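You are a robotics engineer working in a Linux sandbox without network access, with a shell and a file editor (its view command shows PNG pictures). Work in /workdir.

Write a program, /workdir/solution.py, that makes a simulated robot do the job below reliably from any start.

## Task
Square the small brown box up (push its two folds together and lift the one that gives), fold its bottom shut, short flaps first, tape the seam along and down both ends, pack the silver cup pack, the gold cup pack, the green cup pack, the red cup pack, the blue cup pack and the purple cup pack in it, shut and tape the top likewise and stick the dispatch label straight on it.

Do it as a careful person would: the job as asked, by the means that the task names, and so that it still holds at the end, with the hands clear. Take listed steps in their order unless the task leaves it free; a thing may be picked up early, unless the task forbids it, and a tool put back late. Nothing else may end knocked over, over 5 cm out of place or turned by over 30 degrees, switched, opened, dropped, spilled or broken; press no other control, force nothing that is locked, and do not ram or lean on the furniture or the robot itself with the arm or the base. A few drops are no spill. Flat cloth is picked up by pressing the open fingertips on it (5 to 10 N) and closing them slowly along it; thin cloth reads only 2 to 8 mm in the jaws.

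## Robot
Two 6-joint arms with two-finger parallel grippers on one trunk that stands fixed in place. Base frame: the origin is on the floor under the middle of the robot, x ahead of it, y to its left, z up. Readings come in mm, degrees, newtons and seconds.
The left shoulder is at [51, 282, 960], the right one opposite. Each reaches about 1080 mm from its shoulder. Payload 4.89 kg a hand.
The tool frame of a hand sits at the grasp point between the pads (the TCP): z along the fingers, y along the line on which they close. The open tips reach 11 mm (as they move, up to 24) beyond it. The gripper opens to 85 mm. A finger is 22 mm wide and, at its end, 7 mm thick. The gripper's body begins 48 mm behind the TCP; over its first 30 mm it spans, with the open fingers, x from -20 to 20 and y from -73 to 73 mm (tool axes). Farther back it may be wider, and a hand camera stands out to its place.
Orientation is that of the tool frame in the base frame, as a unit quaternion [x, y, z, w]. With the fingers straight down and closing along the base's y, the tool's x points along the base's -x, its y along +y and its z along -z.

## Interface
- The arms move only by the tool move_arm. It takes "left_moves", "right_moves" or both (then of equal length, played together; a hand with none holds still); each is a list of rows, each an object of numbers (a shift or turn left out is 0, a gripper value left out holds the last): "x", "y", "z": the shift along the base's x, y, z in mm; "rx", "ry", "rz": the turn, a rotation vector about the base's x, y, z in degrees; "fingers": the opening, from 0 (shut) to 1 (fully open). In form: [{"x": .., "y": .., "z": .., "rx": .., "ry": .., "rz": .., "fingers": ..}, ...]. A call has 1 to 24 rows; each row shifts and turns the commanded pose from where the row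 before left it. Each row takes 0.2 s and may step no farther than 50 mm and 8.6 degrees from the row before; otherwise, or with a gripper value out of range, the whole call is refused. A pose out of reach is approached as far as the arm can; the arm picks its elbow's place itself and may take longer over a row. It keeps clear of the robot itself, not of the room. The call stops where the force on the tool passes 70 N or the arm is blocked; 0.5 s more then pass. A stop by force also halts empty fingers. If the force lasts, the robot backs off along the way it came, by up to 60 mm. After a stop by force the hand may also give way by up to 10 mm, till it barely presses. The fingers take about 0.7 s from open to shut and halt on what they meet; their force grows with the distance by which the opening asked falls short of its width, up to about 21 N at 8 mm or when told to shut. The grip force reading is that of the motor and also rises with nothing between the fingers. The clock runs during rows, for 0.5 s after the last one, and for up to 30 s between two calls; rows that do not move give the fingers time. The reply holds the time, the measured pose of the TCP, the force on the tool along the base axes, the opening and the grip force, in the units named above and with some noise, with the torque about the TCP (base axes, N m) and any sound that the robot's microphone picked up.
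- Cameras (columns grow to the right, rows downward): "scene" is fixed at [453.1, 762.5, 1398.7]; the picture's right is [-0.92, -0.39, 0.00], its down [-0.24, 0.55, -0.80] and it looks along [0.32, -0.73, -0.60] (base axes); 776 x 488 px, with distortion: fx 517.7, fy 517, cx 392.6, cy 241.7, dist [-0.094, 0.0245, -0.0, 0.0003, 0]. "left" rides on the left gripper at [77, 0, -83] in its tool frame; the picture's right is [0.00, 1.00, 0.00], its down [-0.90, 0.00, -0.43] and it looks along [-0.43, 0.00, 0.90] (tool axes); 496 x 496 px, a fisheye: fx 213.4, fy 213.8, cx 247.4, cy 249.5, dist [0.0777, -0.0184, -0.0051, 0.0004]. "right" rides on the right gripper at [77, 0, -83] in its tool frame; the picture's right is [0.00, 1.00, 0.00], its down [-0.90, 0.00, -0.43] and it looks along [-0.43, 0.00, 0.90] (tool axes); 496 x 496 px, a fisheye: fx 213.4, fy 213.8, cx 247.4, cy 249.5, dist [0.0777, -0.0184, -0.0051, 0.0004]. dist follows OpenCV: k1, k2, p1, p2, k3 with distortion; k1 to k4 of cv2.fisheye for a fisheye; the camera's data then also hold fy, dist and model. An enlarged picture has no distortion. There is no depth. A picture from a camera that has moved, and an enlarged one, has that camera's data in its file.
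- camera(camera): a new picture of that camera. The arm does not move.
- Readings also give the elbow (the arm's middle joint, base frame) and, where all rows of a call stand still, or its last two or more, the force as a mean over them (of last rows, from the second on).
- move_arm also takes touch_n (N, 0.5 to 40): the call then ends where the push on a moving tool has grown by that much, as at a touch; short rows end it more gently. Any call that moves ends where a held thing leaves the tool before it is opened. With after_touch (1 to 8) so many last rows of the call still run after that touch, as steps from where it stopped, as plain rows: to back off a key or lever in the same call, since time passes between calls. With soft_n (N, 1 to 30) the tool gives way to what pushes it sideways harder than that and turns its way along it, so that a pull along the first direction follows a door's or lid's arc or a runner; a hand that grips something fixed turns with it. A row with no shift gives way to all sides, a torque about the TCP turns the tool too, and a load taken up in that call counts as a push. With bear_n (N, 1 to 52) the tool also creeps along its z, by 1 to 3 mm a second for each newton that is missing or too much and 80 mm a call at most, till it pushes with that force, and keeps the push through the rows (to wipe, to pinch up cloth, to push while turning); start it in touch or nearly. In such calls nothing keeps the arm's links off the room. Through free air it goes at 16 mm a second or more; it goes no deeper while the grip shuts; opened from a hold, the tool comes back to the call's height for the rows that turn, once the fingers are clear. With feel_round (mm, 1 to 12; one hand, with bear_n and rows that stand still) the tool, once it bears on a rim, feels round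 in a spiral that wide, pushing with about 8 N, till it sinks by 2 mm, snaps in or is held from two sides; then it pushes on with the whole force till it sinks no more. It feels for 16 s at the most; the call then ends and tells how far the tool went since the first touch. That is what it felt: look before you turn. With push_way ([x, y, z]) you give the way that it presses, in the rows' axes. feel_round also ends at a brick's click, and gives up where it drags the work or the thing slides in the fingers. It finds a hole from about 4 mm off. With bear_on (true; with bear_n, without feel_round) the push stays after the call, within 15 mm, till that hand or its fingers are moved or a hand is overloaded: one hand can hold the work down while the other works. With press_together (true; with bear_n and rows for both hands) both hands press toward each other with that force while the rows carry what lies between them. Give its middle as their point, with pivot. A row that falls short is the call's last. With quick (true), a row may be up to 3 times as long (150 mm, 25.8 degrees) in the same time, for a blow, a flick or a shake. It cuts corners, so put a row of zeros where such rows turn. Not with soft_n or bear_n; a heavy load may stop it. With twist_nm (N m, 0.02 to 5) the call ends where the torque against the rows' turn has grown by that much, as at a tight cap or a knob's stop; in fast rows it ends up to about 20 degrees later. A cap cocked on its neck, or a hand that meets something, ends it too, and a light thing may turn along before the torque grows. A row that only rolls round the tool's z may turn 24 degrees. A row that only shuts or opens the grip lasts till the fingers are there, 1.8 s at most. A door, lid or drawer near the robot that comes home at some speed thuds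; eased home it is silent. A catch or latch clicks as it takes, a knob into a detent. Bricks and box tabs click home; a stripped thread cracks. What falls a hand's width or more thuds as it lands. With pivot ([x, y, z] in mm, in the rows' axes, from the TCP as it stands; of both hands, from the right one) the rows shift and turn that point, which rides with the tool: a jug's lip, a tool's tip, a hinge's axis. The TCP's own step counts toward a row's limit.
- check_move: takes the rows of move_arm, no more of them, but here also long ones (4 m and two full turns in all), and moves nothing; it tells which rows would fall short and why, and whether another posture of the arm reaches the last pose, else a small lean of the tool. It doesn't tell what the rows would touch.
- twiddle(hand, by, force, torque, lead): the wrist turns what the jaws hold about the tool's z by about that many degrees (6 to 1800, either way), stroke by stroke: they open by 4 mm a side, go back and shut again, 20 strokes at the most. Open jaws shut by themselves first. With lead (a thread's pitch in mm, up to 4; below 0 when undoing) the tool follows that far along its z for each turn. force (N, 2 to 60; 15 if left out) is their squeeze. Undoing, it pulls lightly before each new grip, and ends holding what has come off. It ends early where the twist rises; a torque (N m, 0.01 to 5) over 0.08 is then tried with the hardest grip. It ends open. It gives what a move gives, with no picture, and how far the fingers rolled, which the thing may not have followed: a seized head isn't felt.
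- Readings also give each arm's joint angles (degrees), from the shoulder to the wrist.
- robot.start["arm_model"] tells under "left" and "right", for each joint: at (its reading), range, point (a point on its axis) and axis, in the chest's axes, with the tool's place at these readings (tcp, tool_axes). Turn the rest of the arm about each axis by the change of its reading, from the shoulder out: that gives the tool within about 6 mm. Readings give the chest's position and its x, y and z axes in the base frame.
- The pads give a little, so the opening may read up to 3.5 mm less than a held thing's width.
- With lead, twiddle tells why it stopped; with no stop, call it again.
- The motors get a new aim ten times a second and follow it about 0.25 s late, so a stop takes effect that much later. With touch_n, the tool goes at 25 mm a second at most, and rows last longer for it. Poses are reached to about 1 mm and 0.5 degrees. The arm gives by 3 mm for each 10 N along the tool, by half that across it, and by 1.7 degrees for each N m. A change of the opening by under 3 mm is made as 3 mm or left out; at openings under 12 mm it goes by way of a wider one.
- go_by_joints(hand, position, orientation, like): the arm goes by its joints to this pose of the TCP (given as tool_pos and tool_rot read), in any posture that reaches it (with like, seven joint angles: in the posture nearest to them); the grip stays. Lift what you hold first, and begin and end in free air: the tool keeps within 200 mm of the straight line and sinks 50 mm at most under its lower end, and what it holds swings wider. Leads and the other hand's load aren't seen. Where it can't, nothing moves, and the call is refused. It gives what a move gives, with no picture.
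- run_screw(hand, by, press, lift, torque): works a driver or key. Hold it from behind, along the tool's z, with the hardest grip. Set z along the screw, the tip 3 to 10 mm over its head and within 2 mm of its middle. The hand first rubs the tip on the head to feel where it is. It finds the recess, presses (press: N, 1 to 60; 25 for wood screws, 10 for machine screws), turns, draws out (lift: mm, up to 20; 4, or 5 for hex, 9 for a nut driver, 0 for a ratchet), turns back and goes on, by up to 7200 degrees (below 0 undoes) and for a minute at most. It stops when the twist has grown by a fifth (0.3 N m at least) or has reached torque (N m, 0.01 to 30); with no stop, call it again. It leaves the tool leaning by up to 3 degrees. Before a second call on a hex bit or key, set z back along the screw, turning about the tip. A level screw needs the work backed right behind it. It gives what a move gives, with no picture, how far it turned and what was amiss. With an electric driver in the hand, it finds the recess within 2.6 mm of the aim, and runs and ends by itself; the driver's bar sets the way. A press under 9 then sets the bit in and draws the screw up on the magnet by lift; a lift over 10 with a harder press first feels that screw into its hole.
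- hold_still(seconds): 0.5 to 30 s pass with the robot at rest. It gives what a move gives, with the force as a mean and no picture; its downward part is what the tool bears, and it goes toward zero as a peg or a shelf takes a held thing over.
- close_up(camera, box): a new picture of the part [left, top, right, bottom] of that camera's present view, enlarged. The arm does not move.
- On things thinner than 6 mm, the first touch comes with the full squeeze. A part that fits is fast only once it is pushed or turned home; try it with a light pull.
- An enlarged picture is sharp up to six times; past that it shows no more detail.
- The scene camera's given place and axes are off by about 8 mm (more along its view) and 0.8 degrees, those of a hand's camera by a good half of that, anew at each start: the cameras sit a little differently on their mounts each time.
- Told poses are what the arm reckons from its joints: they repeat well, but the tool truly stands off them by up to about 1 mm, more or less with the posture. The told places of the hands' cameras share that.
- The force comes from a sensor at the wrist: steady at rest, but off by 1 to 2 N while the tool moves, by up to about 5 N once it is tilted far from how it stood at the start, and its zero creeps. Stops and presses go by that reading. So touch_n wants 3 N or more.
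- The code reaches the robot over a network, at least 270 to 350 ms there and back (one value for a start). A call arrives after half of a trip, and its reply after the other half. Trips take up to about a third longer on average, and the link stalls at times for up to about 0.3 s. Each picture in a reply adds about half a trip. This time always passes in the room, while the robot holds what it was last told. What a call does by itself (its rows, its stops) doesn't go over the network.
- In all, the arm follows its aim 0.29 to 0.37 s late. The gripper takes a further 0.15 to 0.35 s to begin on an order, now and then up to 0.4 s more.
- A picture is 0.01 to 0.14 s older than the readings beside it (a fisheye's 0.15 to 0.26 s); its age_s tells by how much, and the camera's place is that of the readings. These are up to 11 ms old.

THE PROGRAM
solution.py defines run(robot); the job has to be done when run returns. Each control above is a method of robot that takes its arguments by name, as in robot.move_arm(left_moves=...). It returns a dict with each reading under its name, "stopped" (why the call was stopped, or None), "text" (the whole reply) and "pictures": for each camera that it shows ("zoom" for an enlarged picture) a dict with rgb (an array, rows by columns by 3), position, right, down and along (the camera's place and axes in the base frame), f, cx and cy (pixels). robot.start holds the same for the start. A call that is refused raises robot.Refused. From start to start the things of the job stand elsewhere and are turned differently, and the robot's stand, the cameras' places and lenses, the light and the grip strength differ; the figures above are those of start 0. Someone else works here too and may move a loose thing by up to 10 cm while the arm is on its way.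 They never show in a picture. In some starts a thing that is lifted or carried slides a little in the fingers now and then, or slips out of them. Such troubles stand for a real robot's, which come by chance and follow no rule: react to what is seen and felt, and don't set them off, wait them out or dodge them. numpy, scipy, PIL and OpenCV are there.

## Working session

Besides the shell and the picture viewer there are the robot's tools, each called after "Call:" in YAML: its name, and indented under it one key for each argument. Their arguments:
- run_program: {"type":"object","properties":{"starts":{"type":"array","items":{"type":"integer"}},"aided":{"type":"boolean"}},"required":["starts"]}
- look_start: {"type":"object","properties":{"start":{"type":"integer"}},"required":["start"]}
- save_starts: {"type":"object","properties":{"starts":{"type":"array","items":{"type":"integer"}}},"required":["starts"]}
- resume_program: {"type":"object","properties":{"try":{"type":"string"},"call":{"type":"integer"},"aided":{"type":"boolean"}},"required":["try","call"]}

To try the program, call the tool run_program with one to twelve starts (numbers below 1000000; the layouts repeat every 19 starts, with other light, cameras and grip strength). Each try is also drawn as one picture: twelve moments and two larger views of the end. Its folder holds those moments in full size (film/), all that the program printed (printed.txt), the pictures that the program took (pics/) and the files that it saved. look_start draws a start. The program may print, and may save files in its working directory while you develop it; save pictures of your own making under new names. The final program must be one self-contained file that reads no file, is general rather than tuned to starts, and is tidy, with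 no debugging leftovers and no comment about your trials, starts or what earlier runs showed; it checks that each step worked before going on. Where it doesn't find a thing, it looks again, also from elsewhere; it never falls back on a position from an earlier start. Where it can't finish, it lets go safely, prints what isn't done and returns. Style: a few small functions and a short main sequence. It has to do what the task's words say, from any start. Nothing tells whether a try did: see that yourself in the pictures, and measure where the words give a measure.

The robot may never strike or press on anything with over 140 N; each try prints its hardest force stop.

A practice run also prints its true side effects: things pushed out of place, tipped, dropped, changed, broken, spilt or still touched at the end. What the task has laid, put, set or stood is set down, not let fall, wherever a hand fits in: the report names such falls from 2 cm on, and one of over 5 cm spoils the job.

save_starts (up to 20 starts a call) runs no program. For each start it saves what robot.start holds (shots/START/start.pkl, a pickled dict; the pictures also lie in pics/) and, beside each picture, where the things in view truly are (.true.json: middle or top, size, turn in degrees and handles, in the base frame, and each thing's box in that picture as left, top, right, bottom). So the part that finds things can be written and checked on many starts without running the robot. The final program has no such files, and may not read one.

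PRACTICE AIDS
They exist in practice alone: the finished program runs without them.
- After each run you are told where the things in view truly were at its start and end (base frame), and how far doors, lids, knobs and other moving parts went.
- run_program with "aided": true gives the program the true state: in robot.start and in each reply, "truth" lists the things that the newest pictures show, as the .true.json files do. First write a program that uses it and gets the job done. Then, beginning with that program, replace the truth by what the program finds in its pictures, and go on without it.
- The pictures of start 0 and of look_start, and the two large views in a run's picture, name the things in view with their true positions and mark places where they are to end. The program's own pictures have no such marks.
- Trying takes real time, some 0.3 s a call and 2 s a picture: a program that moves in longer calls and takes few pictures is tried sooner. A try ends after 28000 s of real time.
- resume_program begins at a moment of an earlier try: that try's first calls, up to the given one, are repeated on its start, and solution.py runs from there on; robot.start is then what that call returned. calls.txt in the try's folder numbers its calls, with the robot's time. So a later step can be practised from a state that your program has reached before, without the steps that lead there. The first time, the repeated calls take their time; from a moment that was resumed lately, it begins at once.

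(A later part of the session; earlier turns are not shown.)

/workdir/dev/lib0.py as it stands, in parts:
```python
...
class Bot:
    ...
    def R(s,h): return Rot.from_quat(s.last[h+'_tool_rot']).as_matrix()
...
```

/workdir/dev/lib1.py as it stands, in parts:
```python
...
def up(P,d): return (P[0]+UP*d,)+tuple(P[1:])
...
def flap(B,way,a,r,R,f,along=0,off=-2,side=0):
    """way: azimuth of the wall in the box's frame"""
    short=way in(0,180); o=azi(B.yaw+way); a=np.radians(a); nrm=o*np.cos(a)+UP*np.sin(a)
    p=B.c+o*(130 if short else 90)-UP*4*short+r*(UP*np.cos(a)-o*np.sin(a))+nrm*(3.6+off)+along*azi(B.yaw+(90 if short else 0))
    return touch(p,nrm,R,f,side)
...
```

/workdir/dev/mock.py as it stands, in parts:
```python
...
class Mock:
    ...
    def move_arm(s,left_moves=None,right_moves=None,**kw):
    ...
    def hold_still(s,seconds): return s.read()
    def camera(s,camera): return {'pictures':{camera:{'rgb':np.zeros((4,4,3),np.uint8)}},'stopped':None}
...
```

View /tmp/m.png

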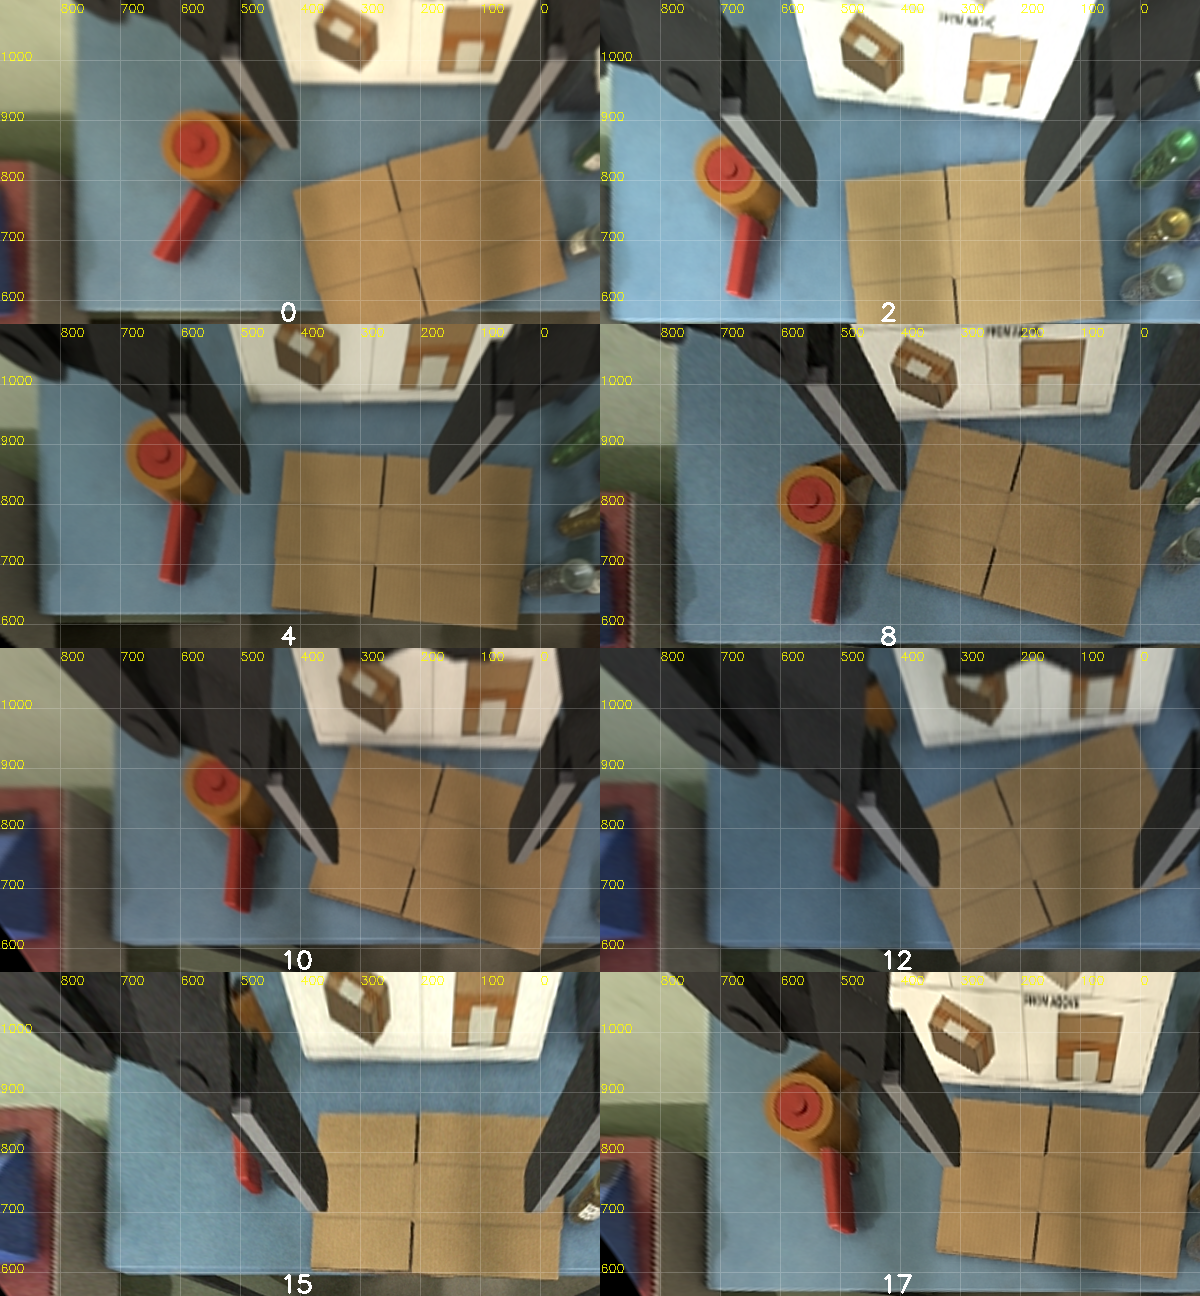

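```bash
cd /workdir/dev
cat > a_base.py <<'E'
"""Squares up a flat carton, tapes its bottom, packs six cup packs, tapes its top and labels it."""
import cv2
import numpy as np
from scipy.optimize import least_squares
from scipy.spatial.transform import Rotation

# Lengths are in mm, angles in degrees. A pose is (TCP position, tool axes, finger opening).
TABLE = 740.0
HALF_LONG, HALF_WIDE, WALL, FLAP, CARD = 130.0, 90.0, 101.0, 90.0, 3.6
HANDS = ("left", "right")
X, Y, UP = np.eye(3)


class Trouble(Exception):
    """A step did not work."""


def require(condition, what):
    if not condition:
        raise Trouble(what)


# ---------------------------------------------------------------- geometry

def vec(*values):
    return np.array(values, float)


def unit(v):
    return v / np.linalg.norm(v, axis=-1, keepdims=True)


def sin(angle):
    return np.sin(np.radians(angle))


def cos(angle):
    return np.cos(np.radians(angle))


def wrap(angle, period=360):
    return (angle + period / 2) % period - period / 2


def heading(azimuth):
    return vec(cos(azimuth), sin(azimuth), 0)


def turn(axis, angle):
    return Rotation.from_rotvec(unit(axis) * angle, degrees=True).as_matrix()


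def axes(z, x):
    """The frame with this z and with its x as near to the given one as can be."""
    z = unit(z)
    x = unit(x - z * (x @ z))
    return np.column_stack([x, np.cross(z, x), z])


def hand(camera, toward=0, lean=0):
    """Fingers down, the camera at one azimuth, the wrist leaning toward another."""
    return turn(heading(toward + 90), lean) @ axes(-UP, heading(camera))


def finger_reach(opening):
    return 11 + 13 * np.sqrt(1 - opening ** 2)


def tip_at(point, R, opening, edge=0):
    """The pose with the fingertips at the point, or with their edge at tool x = edge."""
    return point - R @ vec(edge, 0, finger_reach(opening)), R, opening


def tip_on(point, normal, R, opening):
    """The pose whose fingertips just rest on a plane."""
    rise = 11 * abs(R[:, 0] @ normal) + (7 + 42.5 * opening) * abs(R[:, 1] @ normal)
    return tip_at(point + normal * rise, R, opening)


def shifted(pose, by):
    return (pose[0] + by, *pose[1:])


def raised(pose, height):
    return shifted(pose, UP * height)


def withdrawn(pose, distance):
    return shifted(pose, -pose[1][:, 2] * distance)


def opened(pose, opening):
    return pose[0], pose[1], opening


class Place:
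    """A level frame: u along its yaw, n to the left of that, z up."""

    def __init__(self, x, y, z, yaw):
        self.origin, self.yaw = vec(x, y, z), yaw
        self.R = turn(UP, yaw)
        self.u, self.n = self.R[:, 0], self.R[:, 1]

    def at(self, u=0, n=0, z=0):
        return self.origin + self.R @ vec(u, n, z)

    def hand(self, camera, toward=0, lean=0):
        return hand(self.yaw + camera, self.yaw + toward, lean)


# ---------------------------------------------------------------- motion

HOME = {"left": (vec(600, 400, 1100), hand(165), 1.0), "right": (vec(560, -120, 1100), hand(200), 1.0)}


class Arms:
    """Moves the two hands through lists of poses and keeps the latest readings."""

    def __init__(self, robot):
        self.robot, self.reply = robot, robot.start
        self.aim = {h: self.pose(h) for h in HANDS}
        self.lost_hold = False

    def read(self, side, name):
        return np.array(self.reply[f"{side}_{name}"], float)

    def pose(self, side):
        return (self.read(side, "tool_pos"), Rotation.from_quat(self.read(side, "tool_rot")).as_matrix(),
                float(np.clip(self.width(side) / 85, 0, 1)))

    def width(self, side):
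        return float(self.read(side, "gripper_width"))

    def force(self, side):
        return self.read(side, "contact_force")

    def rest(self, seconds=0.5):
        self.reply = self.robot.hold_still(seconds=seconds)

    def grip(self, opening, *sides):
        self.reply = self.robot.move_arm(**{f"{h}_moves": [{"fingers": float(opening)}] for h in sides})
        self.aim.update({h: opened(self.aim[h], opening) for h in sides})

    def _steps(self, ways, step, swing):
        """Cuts the ways into poses that lie one row apart."""
        last, steps = {h: self.aim[h] for h in ways}, []
        for i in range(max(map(len, ways.values()))):
            goal = {h: way[min(i, len(way) - 1)] for h, way in ways.items()}
            shift = {h: goal[h][0] - last[h][0] for h in ways}
            spin = {h: Rotation.from_matrix(goal[h][1] @ last[h][1].T).as_rotvec() for h in ways}
            size = max(max(np.linalg.norm(shift[h]) / step, np.degrees(np.linalg.norm(spin[h])) / swing) for h in ways)
            for s in np.linspace(0, 1, max(1, int(np.ceil(size - 1e-6))) + 1)[1:]:
                steps.append({h: (last[h][0] + s * shift[h], Rotation.from_rotvec(s * spin[h]).as_matrix() @ last[h][1],
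                                  goal[h][2]) for h in ways})
            last = goal
        return steps

    def _rows(self, side, poses):
        rows = []
        for a, b in zip([self.aim[side]] + poses, poses):
            change = np.r_[b[0] - a[0], Rotation.from_matrix(b[1] @ a[1].T).as_rotvec(degrees=True)]
            rows.append(dict(zip(("x", "y", "z", "rx", "ry", "rz"), map(float, change)), fingers=float(b[2])))
        return rows

    def move(self, step=40, swing=8, touch=None, **ways):
        """Follows the ways (left=[pose, ...], right=[...]). With touch (N), tells whether something was met."""
        options = {"touch_n": touch} if touch else {}
        steps = self._steps(ways, step, swing)
        while steps:
            batch = steps[:int(np.ceil(len(steps) / np.ceil(len(steps) / 24)))]
            rows = {f"{h}_moves": self._rows(h, [s[h] for s in batch]) for h in ways}
            self.reply = self.robot.move_arm(**rows, **options)
            why = self.reply["stopped"]
            if not why:
                self.aim.update(batch[-1])
                steps = steps[len(batch):]
                continue
            self.aim.update({h: opened(self.pose(h), batch[0][h][2]) for h in ways})
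            if "as much as was asked" in why:
                return True
            require("left the tool" in why, why)
            self.lost_hold = True
            done = int(why.split("row")[1].split()[0].strip(":"))
            rest = steps[min(done, len(batch)) - 1:]
            steps = self._steps({h: [s[h] for s in rest] for h in ways}, step * 1.1 if step < 40 else step, swing)
        return False

    def home(self, *sides):
        """Straight up, then to the waiting places."""
        over = {h: raised(self.aim[h], max(0, 1060 - self.aim[h][0][2])) for h in sides}
        self.move(**{h: [over[h], HOME[h]] for h in sides})
E
cat > c_steps.py <<'E'


# ---------------------------------------------------------------- squaring the box

def slide_flat_box(arms, flat, goal):
    """Presses on the flat box with both hands and slides it to the goal."""
    def poses(share, height):
        at = Place(*(flat.origin + share * (goal.origin - flat.origin)), flat.yaw + share * (goal.yaw - flat.yaw))
        return {"left": tip_at(at.at(120, 0, height), at.hand(0), 0.5),
                "right": tip_at(at.at(-120, 0, height), at.hand(180), 0.5)}

    def go(*stops, **how):
        arms.move(**{h: [poses(*s)[h] for s in stops] for h in HANDS}, **how)

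    go((0, 150), (0, 30))
    go((0, 0), step=6)
    go((1, 0), step=8, swing=2)
    go((1, 110), step=20)


def squaring_poses(flat, angle):
    """The left hand backs the left fold, the right one lifts the right fold till the short walls stand at the angle."""
    squeeze = np.interp(angle, [8, 32], [1, 0])
    drift = -110 * np.interp(angle, [30, 120], [0, 1])
    lean = np.interp(angle, [45, 118], [0, 44])
    height = 2 + 22 * sin(lean)
    overhang = max(0, height - CARD) * np.tan(np.radians(max(0, angle - 90)))
    left = flat.at(220 - 9 * squeeze + CARD * sin(angle) + overhang + drift, 0, height)
    right = flat.at(-218 + 8 * squeeze + 180 * (1 - cos(angle)) - CARD * sin(angle) + 8 * min(0, cos(angle)) + drift,
                    0, max(2, 180 * sin(angle) - 4.3))
    return {"left": tip_at(left, flat.hand(0, 0, lean), 0.5, -11),
            "right": tip_at(right, flat.hand(180, 180, np.interp(angle, [70, 118], [0, 15])), 0.5, -11)}


def square_up(arms, flat):
    """Pushes the folds together and lifts the right one, well past square, so that the box stays open."""
    def sweep(angles, step):
        arms.move(step=step, swing=4, **{h: [squaring_poses(flat, a)[h] for a in angles] for h in HANDS})

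    outside = {h: tip_at(flat.at(s * 237, 0, 2), flat.hand(90 - 90 * s), 0.5) for h, s in zip(HANDS, (1, -1))}
    arms.move(**{h: [raised(outside[h], 110), outside[h]] for h in HANDS}, step=25)
    arms.move(left=[shifted(outside["left"], -15 * flat.u)], right=[shifted(outside["right"], 16 * flat.u)], step=2)
    arms.rest()
    note(arms, "squeezed")
    sweep([4, 6, 8, 12, 16, 20, 24, 28, 32], 4)
    sweep([*range(36, 91, 6), 97, 104, 111, 118], 8)
    arms.rest()
    note(arms, "over")
    drift = -110 * 88 / 90
    arms.move(step=12, right=[tip_at(flat.at(-218 + 180 * (1 - cos(a)) - CARD * sin(a) + drift, 0, 180 * sin(a) - 4.3),
                                     flat.hand(180), 0.5, -11) for a in range(105, 44, -10)])
    arms.move(left=[shifted(arms.aim["left"], 55 * flat.u + 95 * UP)], right=[shifted(arms.aim["right"], -15 * flat.u + 70 * UP)])


def flap_grips(rim, R, wall_angle=90, out=0):
    """Both hands on the short bottom flaps of a box that lies along y, and is then turned by R about its rim's middle."""
    across = vec(0, -cos(wall_angle), sin(wall_angle))
    grips = {}
    for side, sign, dip in (("left", 1, 28), ("right", -1, 12)):
        tool = axes(X * cos(dip) - across * sin(dip), -across)
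        grips[side] = (rim + R @ (vec(-78, sign * (HALF_LONG + CARD / 2), 0) + 15 * across - out * tool[:, 2]), R @ tool)
    return grips


def stand_up(arms, lying, wall_angle, goal):
    """Takes the lying box by its short bottom flaps, works its corners square and stands it bottom up at the goal."""
    def go(*grips, opening=0.0, **how):
        arms.move(**{h: [(*g[h], opening) for g in grips] for h in HANDS}, **how)

    def on_table(angle, lift=0, out=0):
        rim = vec(-47, -HALF_WIDE * cos(angle), CARD + HALF_WIDE * sin(angle) + lift)
        return flap_grips(lying.origin + R0 @ rim, R0, angle, out)

    def tipped(pitch, angle=90, lift=10):
        rim = start + (vec(*goal.origin[:2], TABLE) - start) * pitch / 90
        rim[2] = TABLE + 93.6 * cos(pitch) + 188 * sin(pitch) + lift
        return flap_grips(rim, turn(UP, (lying.yaw - 90) * (1 - pitch / 90)) @ turn(Y, pitch), angle)

    R0 = turn(UP, lying.yaw - 90)
    start = lying.origin - 47 * R0[:, 0]
    near = on_table(wall_angle, out=70)
    arms.move(**{h: [(vec(near[h][0][0], near[h][0][1], 970), hand(180), 0.6)] for h in HANDS})
    go(near, opening=0.6)
    go(on_table(wall_angle), opening=0.6, step=15)
    arms.grip(0, *HANDS)
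    note(arms, "flaps gripped")
    go(*[on_table(a, 2) for a in (65, 75, 90)], step=10)
    go(*[tipped(p) for p in (0, 10, 20, 30)], step=20, swing=5)
    go(*[tipped(30, a) for a in (105, 120, 135, 142, 135, 120, 105, 90)], step=10)
    go(*[tipped(p) for p in range(40, 91, 10)], step=20, swing=5)
    go(tipped(90, lift=0.5), step=3)
    arms.grip(0.5, *HANDS)
    arms.move(**{h: [raised(arms.aim[h], 50)] for h in HANDS})


def set_by_flaps(arms, box, goal):
    """Takes the open box by its upright short flaps and sets it at the goal."""
    def go(*stops, **how):
        def grip(side, share, lift, opening):
            at = Place(*(box.origin + share * (goal.origin - box.origin)), box.yaw + share * (goal.yaw - box.yaw))
            return at.at((HALF_LONG + CARD / 2) * (1 if side == "left" else -1), 0, 75 + lift), at.hand(90), opening
        arms.move(**{h: [grip(h, *s) for s in stops] for h in HANDS}, **how)

    go((0, 50, 0.5))
    go((0, 0, 0.5), step=15)
    arms.grip(0, *HANDS)
    note(arms, "regripped")
    go(*[(s, 4, 0) for s in np.linspace(0, 1, 7)], step=12, swing=5)
    go((1, 0, 0), step=3)
    arms.grip(0.5, *HANDS)
    go((1, 50, 0.5))


# ---------------------------------------------------------------- folding the flaps

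def on_flap(box, way, angle, R, opening, along=0, off=-2, lever=None):
    """Fingertips on the flap of the wall at azimuth way, folded by the angle. The lever shortens as it folds."""
    short = way in (0, 180)
    out = heading(box.yaw + way)
    normal = out * cos(angle) + UP * sin(angle)
    hinge = box.at(z=-4) + out * HALF_LONG + along * box.n if short else box.at(along) + out * HALF_WIDE
    lever = lever or np.interp(angle, [0, 60, 90, 160], [78, 56, 52, 45])
    return tip_on(hinge + lever * (UP * cos(angle) - out * sin(angle)) + normal * (CARD + off), normal, R, opening)


def far_flap(box, angle, off=-2):
    return on_flap(box, 0, angle, box.hand(0, 180, np.interp(angle, [0, 60], [10, 3])), 0.4, off=off)


def near_flap(box, angle, off=-2):
    return on_flap(box, 180, angle, box.hand(180, 180, np.interp(angle, [100, 150], [20, 5])), 0.4, off=off)


def long_flap(box, side, angle, off=-2):
    way = 90 if side == "left" else -90
    return on_flap(box, way, angle, box.hand(way, way, 20), 0.6, -20, off)


def fold_short_flaps(arms, box):
    """Folds both far into the empty box, so that they spring back to level."""
    def sweep(angles, step):
        arms.move(left=[far_flap(box, a) for a in angles], right=[near_flap(box, a) for a in angles], step=step)

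    outside = {"left": far_flap(box, 0, 15), "right": near_flap(box, 0, 15)}
    arms.move(**{h: [raised(outside[h], 45), outside[h]] for h in HANDS})
    sweep([*range(0, 151, 15), 160], 8)
    sweep([145, 130, 110, 90, 70], 15)
    arms.move(**{h: [raised(arms.aim[h], 95)] for h in HANDS})


def fold_long_flaps(arms, box):
    arms.move(**{h: [raised(long_flap(box, h, 0, 20), 50), long_flap(box, h, 0, 20)] for h in HANDS})
    arms.move(**{h: [long_flap(box, h, a) for a in range(0, 91, 15)] + [long_flap(box, h, 90, -11)] for h in HANDS}, step=7)
    arms.rest()
    note(arms, "long flaps down")
    arms.move(**{h: [raised(long_flap(box, h, 90), 90)] for h in HANDS}, step=15)


def hold_seam(arms, box):
    """One finger of the right hand on each long flap."""
    def over(height):
        return tip_at(box.at(30, 0, CARD + height), box.hand(-135, -135, 35), 1.0, 11)

    arms.move(right=[over(100), over(62)])
    arms.move(right=[over(6)], step=8)
    arms.move(right=[over(-10)], step=3)
    arms.rest()
    note(arms, "seam held")


# ---------------------------------------------------------------- taping

ROLLER = vec(237, -34, 0)
GRASP = (vec(50, 0, 3), axes(vec(cos(60), 0, -sin(60)), -X))


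def gun_hand(origin, G, held=GRASP, opening=0.0):
    """The hand's pose for the gun with its handle's middle at origin and with axes G."""
    return origin + G @ held[0], G @ held[1], opening


def roller_at(box, held, u, z, slope, n=0):
    """The hand's pose for the gun upright over the seam, its handle rising by slope from the way it goes."""
    G = axes(box.n, -(box.u * cos(slope) + UP * sin(slope)))
    return gun_hand(box.at(u, n, z) - G @ ROLLER, G, held)


def gun_lifted(gun, held, pitch):
    G = gun.R @ turn(Y, pitch) @ turn(X, -0.6 * pitch)
    return gun_hand(gun.at(z=15 + 270 * sin(pitch)), G, held)


def take_gun(arms, gun):
    grasp = gun_hand(gun.origin, gun.R, opening=1.0)
    arms.move(left=[raised(grasp, 110), raised(grasp, 30)])
    arms.move(left=[grasp], step=10)
    arms.grip(0, "left")
    arms.move(left=[raised(opened(grasp, 0), 15)], step=4)
    arms.move(left=[gun_lifted(gun, GRASP, p) for p in (15, 30, 45)], step=25, swing=5)
    note(arms, "gun up")
    return GRASP


def tape_seam(arms, box, held):
    """Rolls the tape up the near end, along the seam and down the far end."""
    def roll(*stops, step=6):
        arms.move(left=[roller_at(box, held, *s) for s in stops], step=step, swing=4 if step < 20 else 5)
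        arms.rest()
        note(arms, "roll %s" % (stops[-1],))

    roll((-80, -40, 100, 240), (-175, -40, 105, 130), (-175, -55, 110), step=25)
    roll((-150, -55, 110), (-139.6, -55, 110), (-139.6, 4, 110))
    roll((-139, 10, 110), (-134, 13, 110), (-124, 12, 110), (-112, 9, 108), (-90, 9, 105), step=4)
    beside = tip_at(box.at(-10, -58, CARD), box.hand(-125, -125, 35), 0.0, 11)
    arms.move(right=[raised(arms.aim["right"], 35), raised(beside, 25)], step=12)
    arms.move(right=[raised(beside, -9)], step=4)
    roll((0, 9, 80), (120, 9, 42), step=12)
    roll((130, 9, 38), (136, 9, 36), (140, 4, 35), (140, -8, 35), step=4)
    roll((140, -55, 35))
E
cat > b_aid.py <<'E'


LOG = open('log.txt', 'w')
np.set_printoptions(precision=1, suppress=True)
import json
from PIL import Image
def log(*a):
    LOG.write(' '.join(str(x) for x in a) + '\n'); LOG.flush()
def note(arms, tag, hs=HANDS):
    L = arms.reply
    extra = [l for l in L['text'].split('\n') if l and not l.startswith(('time_s', 'left', 'right', 'chest', 'stop'))]
    log(tag, 't=%.0f' % L['time_s'], *[('| %s e%s F%s w%.1f' % (h[0], arms.pose(h)[0] - arms.aim[h][0], L[h + '_contact_force'], L[h + '_gripper_width'])).replace(', ', ',') for h in hs], *extra)
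def savepic(p, name):
    Image.fromarray(np.asarray(p['rgb'])).save(name + '.png')
    json.dump({k: (v.tolist() if hasattr(v, 'tolist') else v) for k, v in p.items() if k != 'rgb'}, open(name + '.json', 'w'))
def snap(arms, name, *cams, keys=()):
    T = {}
    for c in cams or ('scene',):
        r = arms.robot.camera(camera=c); savepic(r['pictures'][c], name + '_' + c[0])
        T.update({t['name']: t for t in r.get('truth', []) or []})
    t = T.get('small brown box inside', {}); u = T.get('small brown box', {})
    log('  ', name, ' '.join('%s=%.1f' % (''.join(w[0] for w in n.split()[3:]), t['now']) for n, t in sorted(T.items()) if 'now' in t), '| in', t.get('top'), t.get('yaw'), '| front', u.get('centre'), u.get('yaw'), u.get('tilt'))
    for n, t in T.items():
        if any(k in n for k in keys): log('    T', n, {k: v for k, v in t.items() if k in ('centre', 'yaw', 'tilt', 'handles', 'size')})
    return T
E
cat > m1.py <<'E'


def run(robot):
    arms = Arms(robot)
    flat = Place(764.5, 200, TABLE, 90)
    goal = Place(715, 215, TABLE, 90)
    slide_flat_box(arms, flat, goal)
    T = snap(arms, 'a', 'left', 'right')
    if T:
        b = T['small brown box']; yaw = b['yaw'] + 180
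        goal = Place(*(vec(*b['centre'][:2], TABLE) - 90 * heading(yaw)), yaw)
    square_up(arms, goal)
    T = snap(arms, 'b', 'scene', 'left')
    lying = Place(*goal.at(90 - 107.5), goal.yaw); lw = 57.5
    if T:
        b = T['small brown box']; lying = Place(*b['centre'][:2], TABLE, b['yaw'] + 180); lw = T['small brown box left wall']['now']
    box = Place(705, 190, 932, 90)
    stand_up(arms, lying, lw, box)
    snap(arms, 'c', 'scene', 'left')
    work = Place(705, 150, 932, 36)
    set_by_flaps(arms, box, work)
    snap(arms, 'd', 'scene', 'left')
    fold_short_flaps(arms, work)
    snap(arms, 'e', 'scene', 'left')
    fold_long_flaps(arms, work)
    snap(arms, 'f', 'scene', 'left', 'right')
    arms.home('left')
    hold_seam(arms, work)
    snap(arms, 'g', 'scene', 'left')
    held = take_gun(arms, Place(694, 541, 769, -10))
    tape_seam(arms, work, held)
    snap(arms, 'h', 'scene', 'left', 'right', keys=['gun'])
E
cat mk.sh; ./mk.sh a_base.py b_aid.py c_steps.py m1.py; ./py mock.py 2>&1 | cut -c1-190
```

```text
#!/bin/bash
cd /workdir/dev; cat "$@" > /workdir/solution.py
1 l p[765 320 792] q[ -3  43  85 127  90 -93] step8 s5=1.00 r p[764  80 792] q[ 26  63  44 107  90 -64] step11 s5=1.00 clear 64 Rcam/cups
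2 l p[765 320 762] q[ -3  45  85 131  90 -93] step1 s5=1.00 r p[764  80 762] q[ 26  65  45 110  90 -64] step1 s5=1.00 clear 36 Rcam/cups
3 l p[715 335 762] q[ -4  40  96 136  90 -94] step2 s5=1.00 r p[715  95 762] q[ 29  60  55 115  90 -61] step2 s5=1.00 clear 37 Rcam/cups
4 l p[715 335 872] q[ -4  31  92 123  90 -94] step2 s5=1.00 r p[715  95 872] q[ 29  54  51 104  90 -61] step2 s5=1.00 clear 60 Rcam/cups
5 l p[715 452 764] q[ -15   39   97  136   90 -105] step3 s5=1.00 r p[715 -22 764] q[ 21  51  73 124  90 -69] step4 s5=1.00 clear 7 Rpalm/cups
6 l p[715 437 764] q[ -13   39   97  136   90 -103] step0 s5=1.00 r p[715  -6 764] q[ 22  52  71 123  90 -68] step0 s5=1.00 clear 8 Rpalm/cups
7 l p[715 441 764] q[ -14   39   97  136   90 -104] step0 s5=1.00 r p[715  -3 808] q[ 23  49  70 119  90 -67] step0 s5=1.00 clear 18 Rpalm/cups
8 l p[715 445 764] q[ -14   39   97  136   90 -104] step0 s5=1.00 r p[715   9 853] q[ 23  47  66 113  90 -67] step0 s5=1.00 clear 58 Rpalm/cups
9 l p[715 404 766] q[ -16   39   96  131   74 -107] step2 s5=0.96 r p[715  55 929] q[ 26  47  54 102  89 -64] step1 s5=1.00 clear 72 Lw3/fore
10 l p[715 361 766] q[ -21   44   94  119   50 -118] step2 s5=0.76 r p[715 131 913] q[ 27  50  54 111  77 -62] step1 s5=0.97 clear 16 Lcam/table
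11 r p[715 -71 885] q[ 18  40  74 114  90 -72] step5 s5=0.99 clear 16 Lcam/table
12 l p[715 416 861] q[ -26   36   90  103   51 -124] step5 s5=0.77 r p[715 -86 955] q[ 16  35  71 106  90 -74] step3 s5=1.00 clear 47 Lcam/table
13 l p[528 255 970] q[  4   3 113 116  90   4] step10 s5=0.79 r p[522   2 970] q[ 30  20  92 112  90  30] step8 s5=1.00 clear 68 Lw3/fore
14 l p[528 255 860] q[ 18  46 140 248 121 -21] step15 s5=0.86 r p[522   2 844] q[ 43  59 114 251 126  41] step14 s5=0.81 clear 34 Rw3/fore
15 l p[590 273 832] q[ 13  51 132 247 116 -24] step2 s5=0.87 r p[590   9 832] q[ 38  62 106 246 121  39] step2 s5=0.82 clear 36 Rw3/fore
16 l p[590 273 832] q[ 13  51 132 247 116 -24] step0 s5=0.90 r p[590   9 832] q[ 38  62 106 246 121  39] step0 s5=0.86 clear 41 Rw3/fore
17 l p[590 329 851] q[ -8  44 142 248  83  -4] step5 s5=0.92 r p[590  66 851] q[ 45  61  96 231 134  12] step4 s5=0.72 clear 40 Lw3/fore
18 l p[620 327 977] q[ -5   5 125 162  87  -5] step13 s5=0.99 r p[620  63 977] q[ 39  31  98 170 118  29] step10 s5=0.72 clear 41 Lw3/fore
19 l p[620 327 977] q[ -5   5 125 162  87  -5] step5 s5=0.83 r p[620  63 977] q[ 39  31  98 170 118  29] step7 s5=0.75 clear 28 Rcam/fore
20 l p[ 720  322 1016] q[-3 43 47 61 91 -2] step11 s5=1.00 r p[ 720   58 1016] q[25 60 15 64 85 24] step16 s5=0.91 clear 66 Rw3/fore
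21 l p[ 720  322 1006] q[-3 43 48 63 91 -2] step0 s5=1.00 r p[ 720   58 1006] q[25 59 18 67 85 24] step1 s5=1.00 clear 74 Rw3/fore
22 l p[ 720  322 1006] q[-3 43 48 63 91 -2] step0 s5=1.00 r p[ 720   58 1006] q[25 59 18 67 85 24] step0 s5=1.00 clear 74 Rw3/fore
23 l p[ 720  322 1056] q[-3 43 40 55 91 -2] step4 s5=1.00 r p[ 720   58 1056] q[25 77  2 37 85 24] step21 s5=1.00 SHORT 185 clear 74 Rw3/fore
24 l p[ 705  322 1057] q[-3 21 78 99 90 -3] step12 s5=1.00 r p[ 705   58 1057] q[27 45 39 84 90 27] step25 s5=1.00 clear 74 Rw3/fore
25 l p[ 705  322 1007] q[ -3  22  83 105  90  -3] step2 s5=1.00 r p[ 705   58 1007] q[27 45 47 92 90 27] step2 s5=1.00 clear 75 Lw3/fore
26 l p[ 705  322 1007] q[ -3  22  83 105  90  -3] step0 s5=1.00 r p[ 705   58 1007] q[27 45 47 92 90 27] step0 s5=1.00 clear 75 Lw3/fore
27 l p[ 812  227 1011] q[  4  40  55  95  90 -50] step4 s5=1.00 r p[ 598   73 1011] q[32 33 67 99 90 86] step5 s5=1.00 clear 75 Lw3/fore
28 l p[ 812  227 1007] q[  4  40  55  95  90 -50] step0 s5=1.00 r p[ 598   73 1007] q[ 32  33  67 100  90  86] step0 s5=1.00 clear 75 Rw3/fore
29 l p[ 812  227 1007] q[  4  40  55  95  90 -50] step0 s5=1.00 r p[ 598   73 1007] q[ 32  33  67 100  90  86] step0 s5=1.00 clear 75 Rw3/fore
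30 l p[ 812  227 1057] q[  4  40  48  88  90 -50] step4 s5=1.00 r p[ 598   73 1057] q[32 32 61 93 90 86] step3 s5=1.00 clear 75 Rw3/fore
31 l p[ 831  241 1029] q[   5   38   58  103   97 -139] step8 s5=0.99 r p[ 570   52 1028] q[ 31  19  92 131  88  -5] step8 s5=1.00 clear 74 Lw3/fore
32 l p[773 199 985] q[   8   35   67  105   92 -137] step1 s5=0.99 r p[631  97 981] q[ 32  31  82 133  89  -4] step1 s5=1.00 clear 74 Lw3/fore
33 l p[788 210 913] q[   7   40   71  113   92 -137] step1 s5=1.00 r p[620  88 913] q[ 32  38  75 117  90  -4] step3 s5=1.00 clear 56 Lw2/Rw2
34 l p[769 197 975] q[   8   35   69  106   92 -136] step1 s5=1.00 r p[635  99 970] q[ 32  32  82 134  89  -4] step8 s5=1.00 clear 54 Lw2/Rw2
35 l p[ 769  197 1070] q[   8   33   58   93   92 -136] step4 s5=1.00 r p[ 635   99 1065] q[ 32  28  73 121  89  -4] step4 s5=1.00 clear 75 Rw3/fore
36 l p[ 612  244 1030] q[ -3   5 107 123  73 -55] step7 s5=0.96 r p[ 766   32 1030] q[  18   56   24   73   71 -109] step20 s5=0.94 SHORT 13 clear 71 Rw3/fore
37 l p[662 175 948] q[  5  19 103 136  75 -48] step1 s5=0.96 r p[715 102 948] q[  24   53   43   91   70 -103] step1 s5=0.94 clear 62 Lf1/Rf2
38 l p[ 662  175 1047] q[  5  13  95 121  75 -48] step2 s5=0.97 r p[ 715  102 1047] q[  24   54   26   75   70 -103] step3 s5=0.94 clear 62 Lf2/Rf1
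39 l p[ 600  400 1100] q[-12   5  92  96  90 -27] step4 s5=0.97 clear 63 Lf2/Rf1
40 r p[ 730  170 1013] q[ 25  46  57 124  62 -50] step10 s5=0.88 clear 70 Rw3/fore
41 r p[730 170 957] q[ 25  48  61 130  62 -50] step1 s5=0.88 clear 70 Rw3/fore
42 r p[730 170 941] q[ 25  49  62 132  62 -50] step0 s5=0.88 clear 70 Rw3/fore
43 l p[743 532 802] q[-27  37 109 172  73 -33] step8 s5=0.95 clear 70 Rw3/fore
44 l p[743 532 772] q[-27  41 109 175  73 -33] step1 s5=0.95 clear 53 Lcam/table
45 l p[743 532 772] q[-27  41 109 175  73 -33] step0 s5=0.95 clear 53 Lcam/table
46 l p[743 532 787] q[-27  39 109 173  73 -33] step0 s5=0.95 clear 57 Lcam/table
47 l p[731 536 941] q[-26  40  63  80  78 -21] step9 s5=0.96 clear 70 Rw3/fore
48 l p[ 506  321 1042] q[-34 -14 131 104  34  52] step7 s5=0.57 clear 65 Lw3/fore
49 l p[ 484   -7 1041] q[ 26  10 132 203  75 149] step12 s5=0.51 clear 63 Lw3/fore
50 l p[ 513   14 1100] q[ 22   3 128 191  71 147] step1 s5=0.95 clear 36 Lf2/Rw2
51 l p[ 565   52 1113] q[ 13   4 124 184  62 145] step1 s5=0.88 clear 15 Lf1/Rw2
52 r p[731  92 987] q[ 19  42  64 119  57 -68] step3 s5=0.84 clear 15 Lf1/Rw2
53 r p[731  92 953] q[ 19  44  67 123  57 -68] step0 s5=0.84 clear 68 Lw3/fore
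54 l p[ 730  172 1125] q[ -7  17 100 148  34 144] step2 s5=0.57 clear 65 Lw3/fore
55 l p[ 894  291 1091] q[-17  44  57  90  20 131] step4 s5=0.34 clear 64 Lw3/fore
56 l p[ 925  313 1059] q[-18  53  45  75  18 126] step2 s5=0.31 clear 64 Lw3/fore
57 l p[ 925  313 1012] q[-18  54  49  81  18 126] step1 s5=0.31 clear 64 Lw3/fore
```

```bash
cd /workdir/dev; ./py - <<'E'
s=open('c_steps.py').read()
s=s.replace('''        return flap_grips(rim, turn(UP, (lying.yaw - 90) * (1 - pitch / 90)) @ turn(Y, pitch), angle)
''','''        yaw = np.interp(pitch, [0, 30, 90], [lying.yaw, 90, goal.yaw])
        return flap_grips(rim, turn(UP, yaw - 90) @ turn(Y, pitch), angle)
''')
s=s.replace('''    arms.grip(0.5, *HANDS)
    arms.move(**{h: [raised(arms.aim[h], 50)] for h in HANDS})
''','''    arms.grip(0.5, *HANDS)
    arms.move(**{h: [(arms.aim[h][0] + 55 * UP, goal.hand(90), 0.5)] for h in HANDS})
''')
s=s.replace('''    way = 90 if side == "left" else -90
    return on_flap(box, way, angle, box.hand(way, way, 20), 0.6, -20, off)''','''    way, lean = (90, 30) if side == "left" else (-90, 8)
    return on_flap(box, way, angle, box.hand(way, way, lean), 0.6, -25, off)''')
s=s.replace("raised(long_flap(box, h, 0, 20), 50)","raised(long_flap(box, h, 0, 20), 30)").replace("(-90, 9, 105)","(-100, 9, 105)")
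open('c_steps.py','w').write(s)
s=open('m1.py').read()
s=s.replace("Place(705, 190, 932, 90)","Place(705, YW, 932, 36)").replace('''    work = Place(705, 150, 932, 36)
    set_by_flaps(arms, box, work)
    snap(arms, 'd', 'scene', 'left')
''','    work = box\n').replace("def run","YW = 195\ndef run")
open('m1.py','w').write(s)
E
./mk.sh a_base.py b_aid.py c_steps.py m1.py; ./py mock.py 2>&1 | cut -c1-190 | sed -n '20,36p;40,60p'
```

```text
20 l p[ 820  260 1016] q[  8  67   2  48 110 -42] step19 s5=0.94 SHORT 101 r p[ 607  105 1016] q[30 36 60 96 78 84] step9 s5=0.88 clear 48 Lcam/fore
21 l p[ 820  260 1006] q[  8  65   7  52 110 -42] step3 s5=0.94 SHORT 44 r p[ 607  105 1006] q[30 37 62 97 78 84] step0 s5=0.98 clear 46 Lcam/fore
22 l p[ 820  260 1006] q[  8  65   7  52 110 -42] step0 s5=0.94 r p[ 607  105 1006] q[30 37 62 97 78 84] step0 s5=0.98 clear 51 Lcam/fore
23 l p[ 820  260 1061] q[  2  40  47  87  90 -52] step17 s5=0.96 r p[ 607  105 1061] q[34 37 53 89 90 88] step3 s5=0.99 clear 66 Lcam/fore
24 l p[ 831  286 1029] q[   2   37   60  105   96 -143] step8 s5=0.99 r p[ 570   97 1028] q[ 35  23  86 129  90  -1] step8 s5=1.00 clear 74 Lw3/fore
25 l p[773 244 985] q[   4   33   70  106   92 -140] step1 s5=0.99 r p[631 142 981] q[ 35  35  75 130  90  -1] step1 s5=1.00 clear 74 Lw3/fore
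26 l p[788 255 913] q[   3   38   74  114   92 -141] step1 s5=1.00 r p[620 133 913] q[ 35  42  67 114  90  -1] step3 s5=1.00 clear 49 Lw2/Rw2
27 l p[769 242 975] q[   4   33   72  108   92 -140] step1 s5=1.00 r p[635 144 970] q[ 35  36  75 131  90  -1] step8 s5=1.00 clear 48 Lw2/Rw2
28 l p[ 769  242 1070] q[   4   31   61   95   92 -140] step4 s5=1.00 r p[ 635  144 1065] q[ 35  33  66 119  90  -1] step4 s5=1.00 clear 75 Lw3/fore
29 l p[ 606  289 1028] q[-12   1 115 129  63 -63] step7 s5=0.89 r p[ 760   77 1031] q[  24   61   13   72   82 -102] step17 s5=0.98 SHORT 133 clear 70 Lw3/fore
30 l p[656 220 949] q[ -3  15 113 145  65 -54] step1 s5=0.89 r p[709 147 947] q[ 30  57  33  89  82 -96] step1 s5=0.99 clear 61 Lf1/Rf2
31 l p[ 656  220 1048] q[ -3   8 105 130  65 -54] step2 s5=0.91 r p[ 709  147 1046] q[ 30  67   2  65  82 -96] step11 s5=0.99 SHORT 25 clear 61 Lf2/Rf1
32 l p[ 600  400 1100] q[-12   5  92  96  90 -27] step5 s5=0.91 clear 65 Lf1/Rf2
33 r p[ 730  215 1013] q[ 28  50  48 122  63 -47] step10 s5=0.89 clear 70 Rw3/fore
34 r p[730 215 957] q[ 28  52  53 128  63 -47] step1 s5=0.89 clear 70 Rw3/fore
35 r p[730 215 941] q[ 28  53  54 130  63 -47] step0 s5=0.89 clear 70 Rw3/fore
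36 l p[743 532 802] q[-27  37 109 172  73 -33] step8 s5=0.95 clear 70 Rw3/fore
40 l p[731 536 941] q[-26  40  63  80  78 -21] step9 s5=0.96 clear 70 Rw3/fore
41 l p[ 506  356 1042] q[-39 -13 128  96  36  44] step5 s5=0.58 clear 65 Lw3/fore
42 l p[ 484   38 1041] q[ 19   6 137 203  69 146] step13 s5=0.49 clear 62 Lw3/fore
43 l p[ 513   59 1100] q[ 15  -1 132 190  65 143] step1 s5=0.91 clear 41 Lf2/Rw2
44 l p[ 557   91 1113] q[  7   0 128 182  57 142] step1 s5=0.84 clear 22 Lf2/Rw2
45 r p[731 137 987] q[ 22  46  58 118  58 -65] step3 s5=0.84 clear 20 Lf2/Rw2
46 r p[731 137 953] q[ 22  47  61 122  58 -65] step0 s5=0.84 clear 68 Lw3/fore
47 l p[ 730  217 1125] q[-12  16 100 141  32 137] step2 s5=0.53 clear 65 Lw3/fore
48 l p[ 894  336 1091] q[-20  45  53  79  21 122] step5 s5=0.35 clear 64 Lw3/fore
49 l p[ 925  358 1059] q[-21  55  38  63  19 117] step2 s5=0.33 clear 64 Lw3/fore
50 l p[ 925  358 1012] q[-21  56  43  69  19 117] step1 s5=0.33 clear 64 Lw3/fore
```

```bash
cd /workdir/dev; ./py - <<'E'
s=open('c_steps.py').read()
s=s.replace('''    way, lean = (90, 30) if side == "left" else (-90, 8)
    return on_flap(box, way, angle, box.hand(way, way, lean), 0.6, -25, off)''','''    if side == "left":
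        return on_flap(box, 90, angle, box.hand(90, 90, 30), 0.4, -25, off)
    return on_flap(box, -90, angle, box.hand(-90, -145, 18), 0.3, -20, off)''')
open('c_steps.py','w').write(s)
s=open('m1.py').read()
s=s.replace("Place(705, YW, 932, 36)","Place(705, YW, 932, 70)").replace('    work = box\n','''    work = Place(705, YW, 932, 36)
    set_by_flaps(arms, box, work)
    snap(arms, 'd', 'scene', 'left')
''')
open('m1.py','w').write(s)
E
./mk.sh a_base.py b_aid.py c_steps.py m1.py; ./py mock.py 2>&1 | cut -c1-190 | sed -n '20,24p;35,39p'; sed -i 's/^YW = 195/YW = 150/' m1.py;  ./mk.sh a_base.py b_aid.py c_steps.py m1.py; ./py mock.py 2>&1 | grep SHORT
```

```text
20 l p[ 764  314 1016] q[  1  52  30  56  99 -17] step9 s5=0.99 r p[ 674   66 1016] q[26 47 41 79 81 45] step7 s5=0.89 clear 64 Rw3/fore
21 l p[ 764  314 1006] q[  1  52  32  57  99 -17] step0 s5=0.99 r p[ 674   66 1006] q[26 47 43 81 81 45] step0 s5=0.99 clear 73 Lw3/fore
22 l p[ 764  314 1006] q[  1  52  32  57  99 -17] step0 s5=0.99 r p[ 674   66 1006] q[26 47 43 81 81 45] step0 s5=0.99 clear 73 Lw3/fore
23 l p[ 764  314 1061] q[ -2  29  65  94  90 -22] step10 s5=0.99 r p[ 674   66 1061] q[29 41 45 86 90 49] step2 s5=0.99 clear 74 Lw3/fore
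24 l p[ 750  319 1057] q[ -3  27  68  96  90 -23] step4 s5=1.00 r p[ 660   71 1057] q[29 40 48 88 90 49] step3 s5=1.00 clear 75 Rw3/fore
35 l p[ 769  242 1070] q[   4   31   61   95   92 -140] step4 s5=1.00 r p[ 635  144 1065] q[ 35  33  66 119  90  -1] step4 s5=1.00 clear 75 Lw3/fore
36 l p[ 606  289 1030] q[-12   1 115 128  63 -63] step7 s5=0.89 r p[ 760   75 1032] q[  22   44   49  105   77 -102] step8 s5=0.97 clear 70 Lw3/fore
37 l p[656 220 950] q[ -4  15 113 145  65 -54] step1 s5=0.89 r p[709 146 954] q[ 29  46  57 117  78 -96] step1 s5=0.97 clear 63 Lf2/Rf1
38 l p[ 656  220 1049] q[ -4   8 105 130  65 -54] step2 s5=0.91 r p[ 709  146 1053] q[ 29  44  47 104  78 -96] step2 s5=0.98 clear 63 Lf2/Rf1
39 l p[ 600  400 1100] q[-12   5  92  96  90 -27] step5 s5=0.91 clear 63 Lf1/Rf2
```

Call:
run_program:
  starts: [20]
  aided: true

```text
start 20: the program crashed; ended at 117 s after 50 calls; force stops 1, the hardest at 81 N; side effects: cups carton back bottom is still touched; cups carton front bottom is still touched; picture: runs/018_start20/film.png
truly, at the start (base frame, mm): small brown box middle [765.0, 290.0, 742.0], turned -90.0 degrees; silver cup pack middle [615.0, -101.0, 774.0], turned -43.0 degrees; small brown box inside top [720.0, 290.0, 833.0], turned -90.0 degrees; gold cup pack middle [734.0, -74.0, 774.0], turned -174.0 degrees; green cup pack middle [830.0, -95.0, 774.0], turned -81.0 degrees; red cup pack middle [652.0, -217.0, 774.0], turned -124.0 degrees; blue cup pack middle [813.0, -228.0, 774.0], turned 87.0 degrees; purple cup pack middle [910.0, -250.0, 774.0], turned -121.0 degrees; dispatch label middle [940.0, -130.0, 815.0], turned -90.0 degrees; small brown box back bottom flap middle [669.0, 110.0, 752.0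], turned to 0.0 degrees (shut 90.0, open 0.0); small brown box front bottom flap middle [669.0, 290.0, 742.0], turned to 0.0 degrees (shut 90.0, open 0.0); small brown box left bottom flap middle [673.0, 330.0, 749.0], turned to 0.0 degrees (shut 90.0, open 0.0); small brown box right bottom flap middle [673.0, 70.0, 745.0], turned to -0.0 degrees (shut 90.0, open 0.0); small brown box back wall middle [765.0, 110.0, 752.0], turned to 178.0 degrees (shut 90.0, open 0.0); label feeder middle [966.0, -130.0, 777.0], turned -90.0 degrees; small brown box left wall middle [765.0, 330.0, 749.0], turned to 2.0 degrees (shut 90.0, open 0.0)
truly, at the end (base frame, mm): small brown box middle [657.0, 223.0, 881.0], turned -144.0 degrees; silver cup pack middle [615.0, -101.0, 774.0], turned -43.0 degrees; small brown box inside top [710.0, 148.0, 926.0], turned -144.0 degrees; gold cup pack middle [734.0, -74.0, 774.0], turned -174.0 degrees; green cup pack middle [830.0, -95.0, 774.0], turned -81.0 degrees; red cup pack middle [652.0, -217.0, 774.0], turned -124.0 degrees; blue cup pack middle [813.0, -228.0, 774.0], turned 87.0 degrees; purple cup pack middle [910.0, -250.0, 774.0], turned -121.0 degrees; dispatch label middle [940.0, -130.0, 815.0], turned -90.0 degrees; small brown box front bottom flap middle [665.0, 211.0, 975.0], turned to 19.0 degrees (shut 90.0, open 0.0); small brown box back bottom flap middle [756.0, 85.0, 976.0], turned to 17.2 degrees (shut 90.0, open 0.0); small brown box right bottom flap middle [640.0, 98.0, 934.0], turned to 83.0 degrees (shut 90.0, open 0.0); small brown box back wall middle [764.0, 74.0, 881.0], turned to 90.0 degrees (shut 90.0, open 0.0); small brown box left bottom flap middle [781.0, 199.0, 934.0], turned to 82.3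 degrees (shut 90.0, open 0.0); small brown box right wall middle [603.0, 72.0, 881.0], turned to 90.0 degrees (shut 90.0, open 0.0); small brown box left wall middle [818.0, 225.0, 881.0], turned to 90.0 degrees (shut 90.0, open 0.0)
truly, parts that move: small brown box back bottom flap turns from 90 (shut) to 0 (open) degrees: 0 at the start, 0 to 17.2 on the way, 17.2 at the end; small brown box front bottom flap turns from 90 (shut) to 0 (open) degrees: 0 at the start, 0 to 19 on the way, 19 at the end; small brown box left bottom flap turns from 90 (shut) to 0 (open) degrees: 0 at the start, -0.2 to 153.9 on the way, 82.3 at the end; small brown box right bottom flap turns from 90 (shut) to 0 (open) degrees: -0 at the start, -0 to 155.9 on the way, 83 at the end; small brown box back wall turns from 90 (shut) to 0 (open) degrees: 178 at the start, 55.3 to 178 on the way, 90 at the end; small brown box left wall turns from 90 (shut) to 0 (open) degrees: 2 at the start, 2 to 124.7 on the way, 90 at the end; small brown box left top flap turns from 90 (shut) to 0 (open) degrees: 0 at the start, 0 to 0 on the way, -0 at the end; small brown box right top flap turns from 90 (shut) to 0 (open) degrees: -0 at the start, -0 to -0 on the way, 0 at the end
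Traceback (most recent call last):
  File "solution.py", line 463, in run
    fold_long_flaps(arms, work)
    ~~~~~~~~~~~~~~~^^^^^^^^^^^^
  File "solution.py", line 371, in fold_long_flaps
    arms.move(**{h: [long_flap(box, h, a) for a in range(0, 91, 15)] + [long_flap(box, h, 90, -11)] for h in HANDS}, step=7)
    ~~~~~~~~~^^^^^^^^^^^^^^^^^^^^^^^^^^^^^^^^^^^^^^^^^^^^^^^^^^^^^^^^^^^^^^^^^^^^^^^^^^^^^^^^^^^^^^^^^^^^^^^^^^^^^^^^^^^^^^^
  File "solution.py", line 181, in move
    require("left the tool" in why, why)
    ~~~~~~~^^^^^^^^^^^^^^^^^^^^^^^^^^^^^
  File "solution.py", line 20, in require
    raise Trouble(what)
<run_path>.Trouble: stopped in row 15 (left hand): the force on the tool passed its limit at 81 N (the readings are from after the stop); the commanded pose is now the measured one
```

```bash
cd /workdir/runs/018_start20; cut -c1-260 log.txt; cat calls.txt | tr '\n' ';'
```

```text
   a bbf=0.0 btf=-0.0 bw=178.0 fbf=0.0 lbf=0.0 ltf=0.0 lw=2.0 rbf=-0.0 | in [674.0, 305.0, 833.0] -90.0 | front [719.0, 305.0, 742.0] -90.0 0
squeezed t=20 | l e[0.4 9.3 0.5] F[0.3,25.2,0.0] w41.9 | r e[ 1. -9. -1.] F[-1.3,-26.5,0.5] w41.9
over t=37 | l e[0.5 0.5 0.6] F[2.5,3.8,-0.9] w41.9 | r e[ 0.3  0.1 -1.1] F[-1.6,-5.0,0.6] w41.9
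   b bw=127.0 lbf=-0.0 ltf=-0.0 lw=53.0 rbf=-0.0 rw=53.0 | in [674.0, 197.0, 833.0] -90.0 | front [719.0, 197.0, 742.0] -90.0 0
flaps gripped t=56 | l e[-0.3 -0.   0. ] F[-0.2,0.3,1.2] w3.6 | r e[ 0.  -0.3 -0.9] F[-1.8,-6.7,-0.2] w3.6
   c bbf=0.0 btf=0.7 bw=89.8 fbf=0.0 ftf=0.3 lbf=0.3 ltf=-0.0 lw=90.2 rbf=0.4 rtf=0.0 rw=90.2 | in [705.0, 149.0, 926.0] -110.0 | front [618.0, 181.0, 881.0] -110.0 90
regripped t=83 | l e[-0.1  0.2  0.3] F[0.0,0.7,-0.4] w3.6 | r e[ 0.4 -0.1 -0.7] F[-0.6,-1.1,0.2] w3.6
   d bbf=0.0 btf=0.7 bw=89.6 fbf=0.0 ftf=0.4 lbf=0.2 ltf=-0.0 lw=90.4 rbf=0.1 rtf=0.0 rw=90.4 | in [704.0, 150.0, 926.0] -144.0 | front [651.0, 224.0, 881.0] -144.0 90
   e bbf=0.0 bw=90.2 fbf=0.0 lbf=81.3 ltf=-0.0 lw=89.8 rbf=82.6 rtf=0.0 rw=89.8 | in [705.0, 151.0, 926.0] -144.0 | front [651.0, 225.0, 881.0] -144.0 90
1 3.8 s move_arm;2 6.4 s move_arm;3 9.4 s move_arm;4 10.7 s move_arm;5 12.5 s move_arm;6 12.8 s camera;7 13.4 s camera;8 16.7 s move_arm;9 19.2 s move_arm;10 20.5 s hold_still;11 24.3 s move_arm;12 28.0 s move_arm;13 31.8 s move_arm;14 35.5 s move_arm;15 36.8 s hold_still;16 42.0 s move_arm;17 43.5 s move_arm;18 43.8 s camera;19 44.6 s camera;20 48.5 s move_arm;21 51.7 s move_arm;22 53.6 s move_arm;23 55.8 s move_arm;24 58.3 s move_arm;25 61.0 s move_arm;26 64.8 s move_arm;27 69.3 s move_arm;28 71.1 s move_arm;29 73.2 s move_arm;30 75.9 s move_arm;31 76.2 s camera;32 76.9 s camera;33 79.2 s move_arm;34 81.0 s move_arm;35 82.9 s move_arm;36 86.6 s move_arm;37 87.9 s move_arm;38 89.6 s move_arm;39 91.0 s move_arm;40 91.3 s camera;41 92.0 s camera;42 96.0 s move_arm;43 100.0 s move_arm;44 104.0 s move_arm;45 106.3 s move_arm;46 107.8 s move_arm;47 108.2 s camera;48 108.9 s camera;49 112.9 s move_arm;50 116.7 s move_arm;
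```

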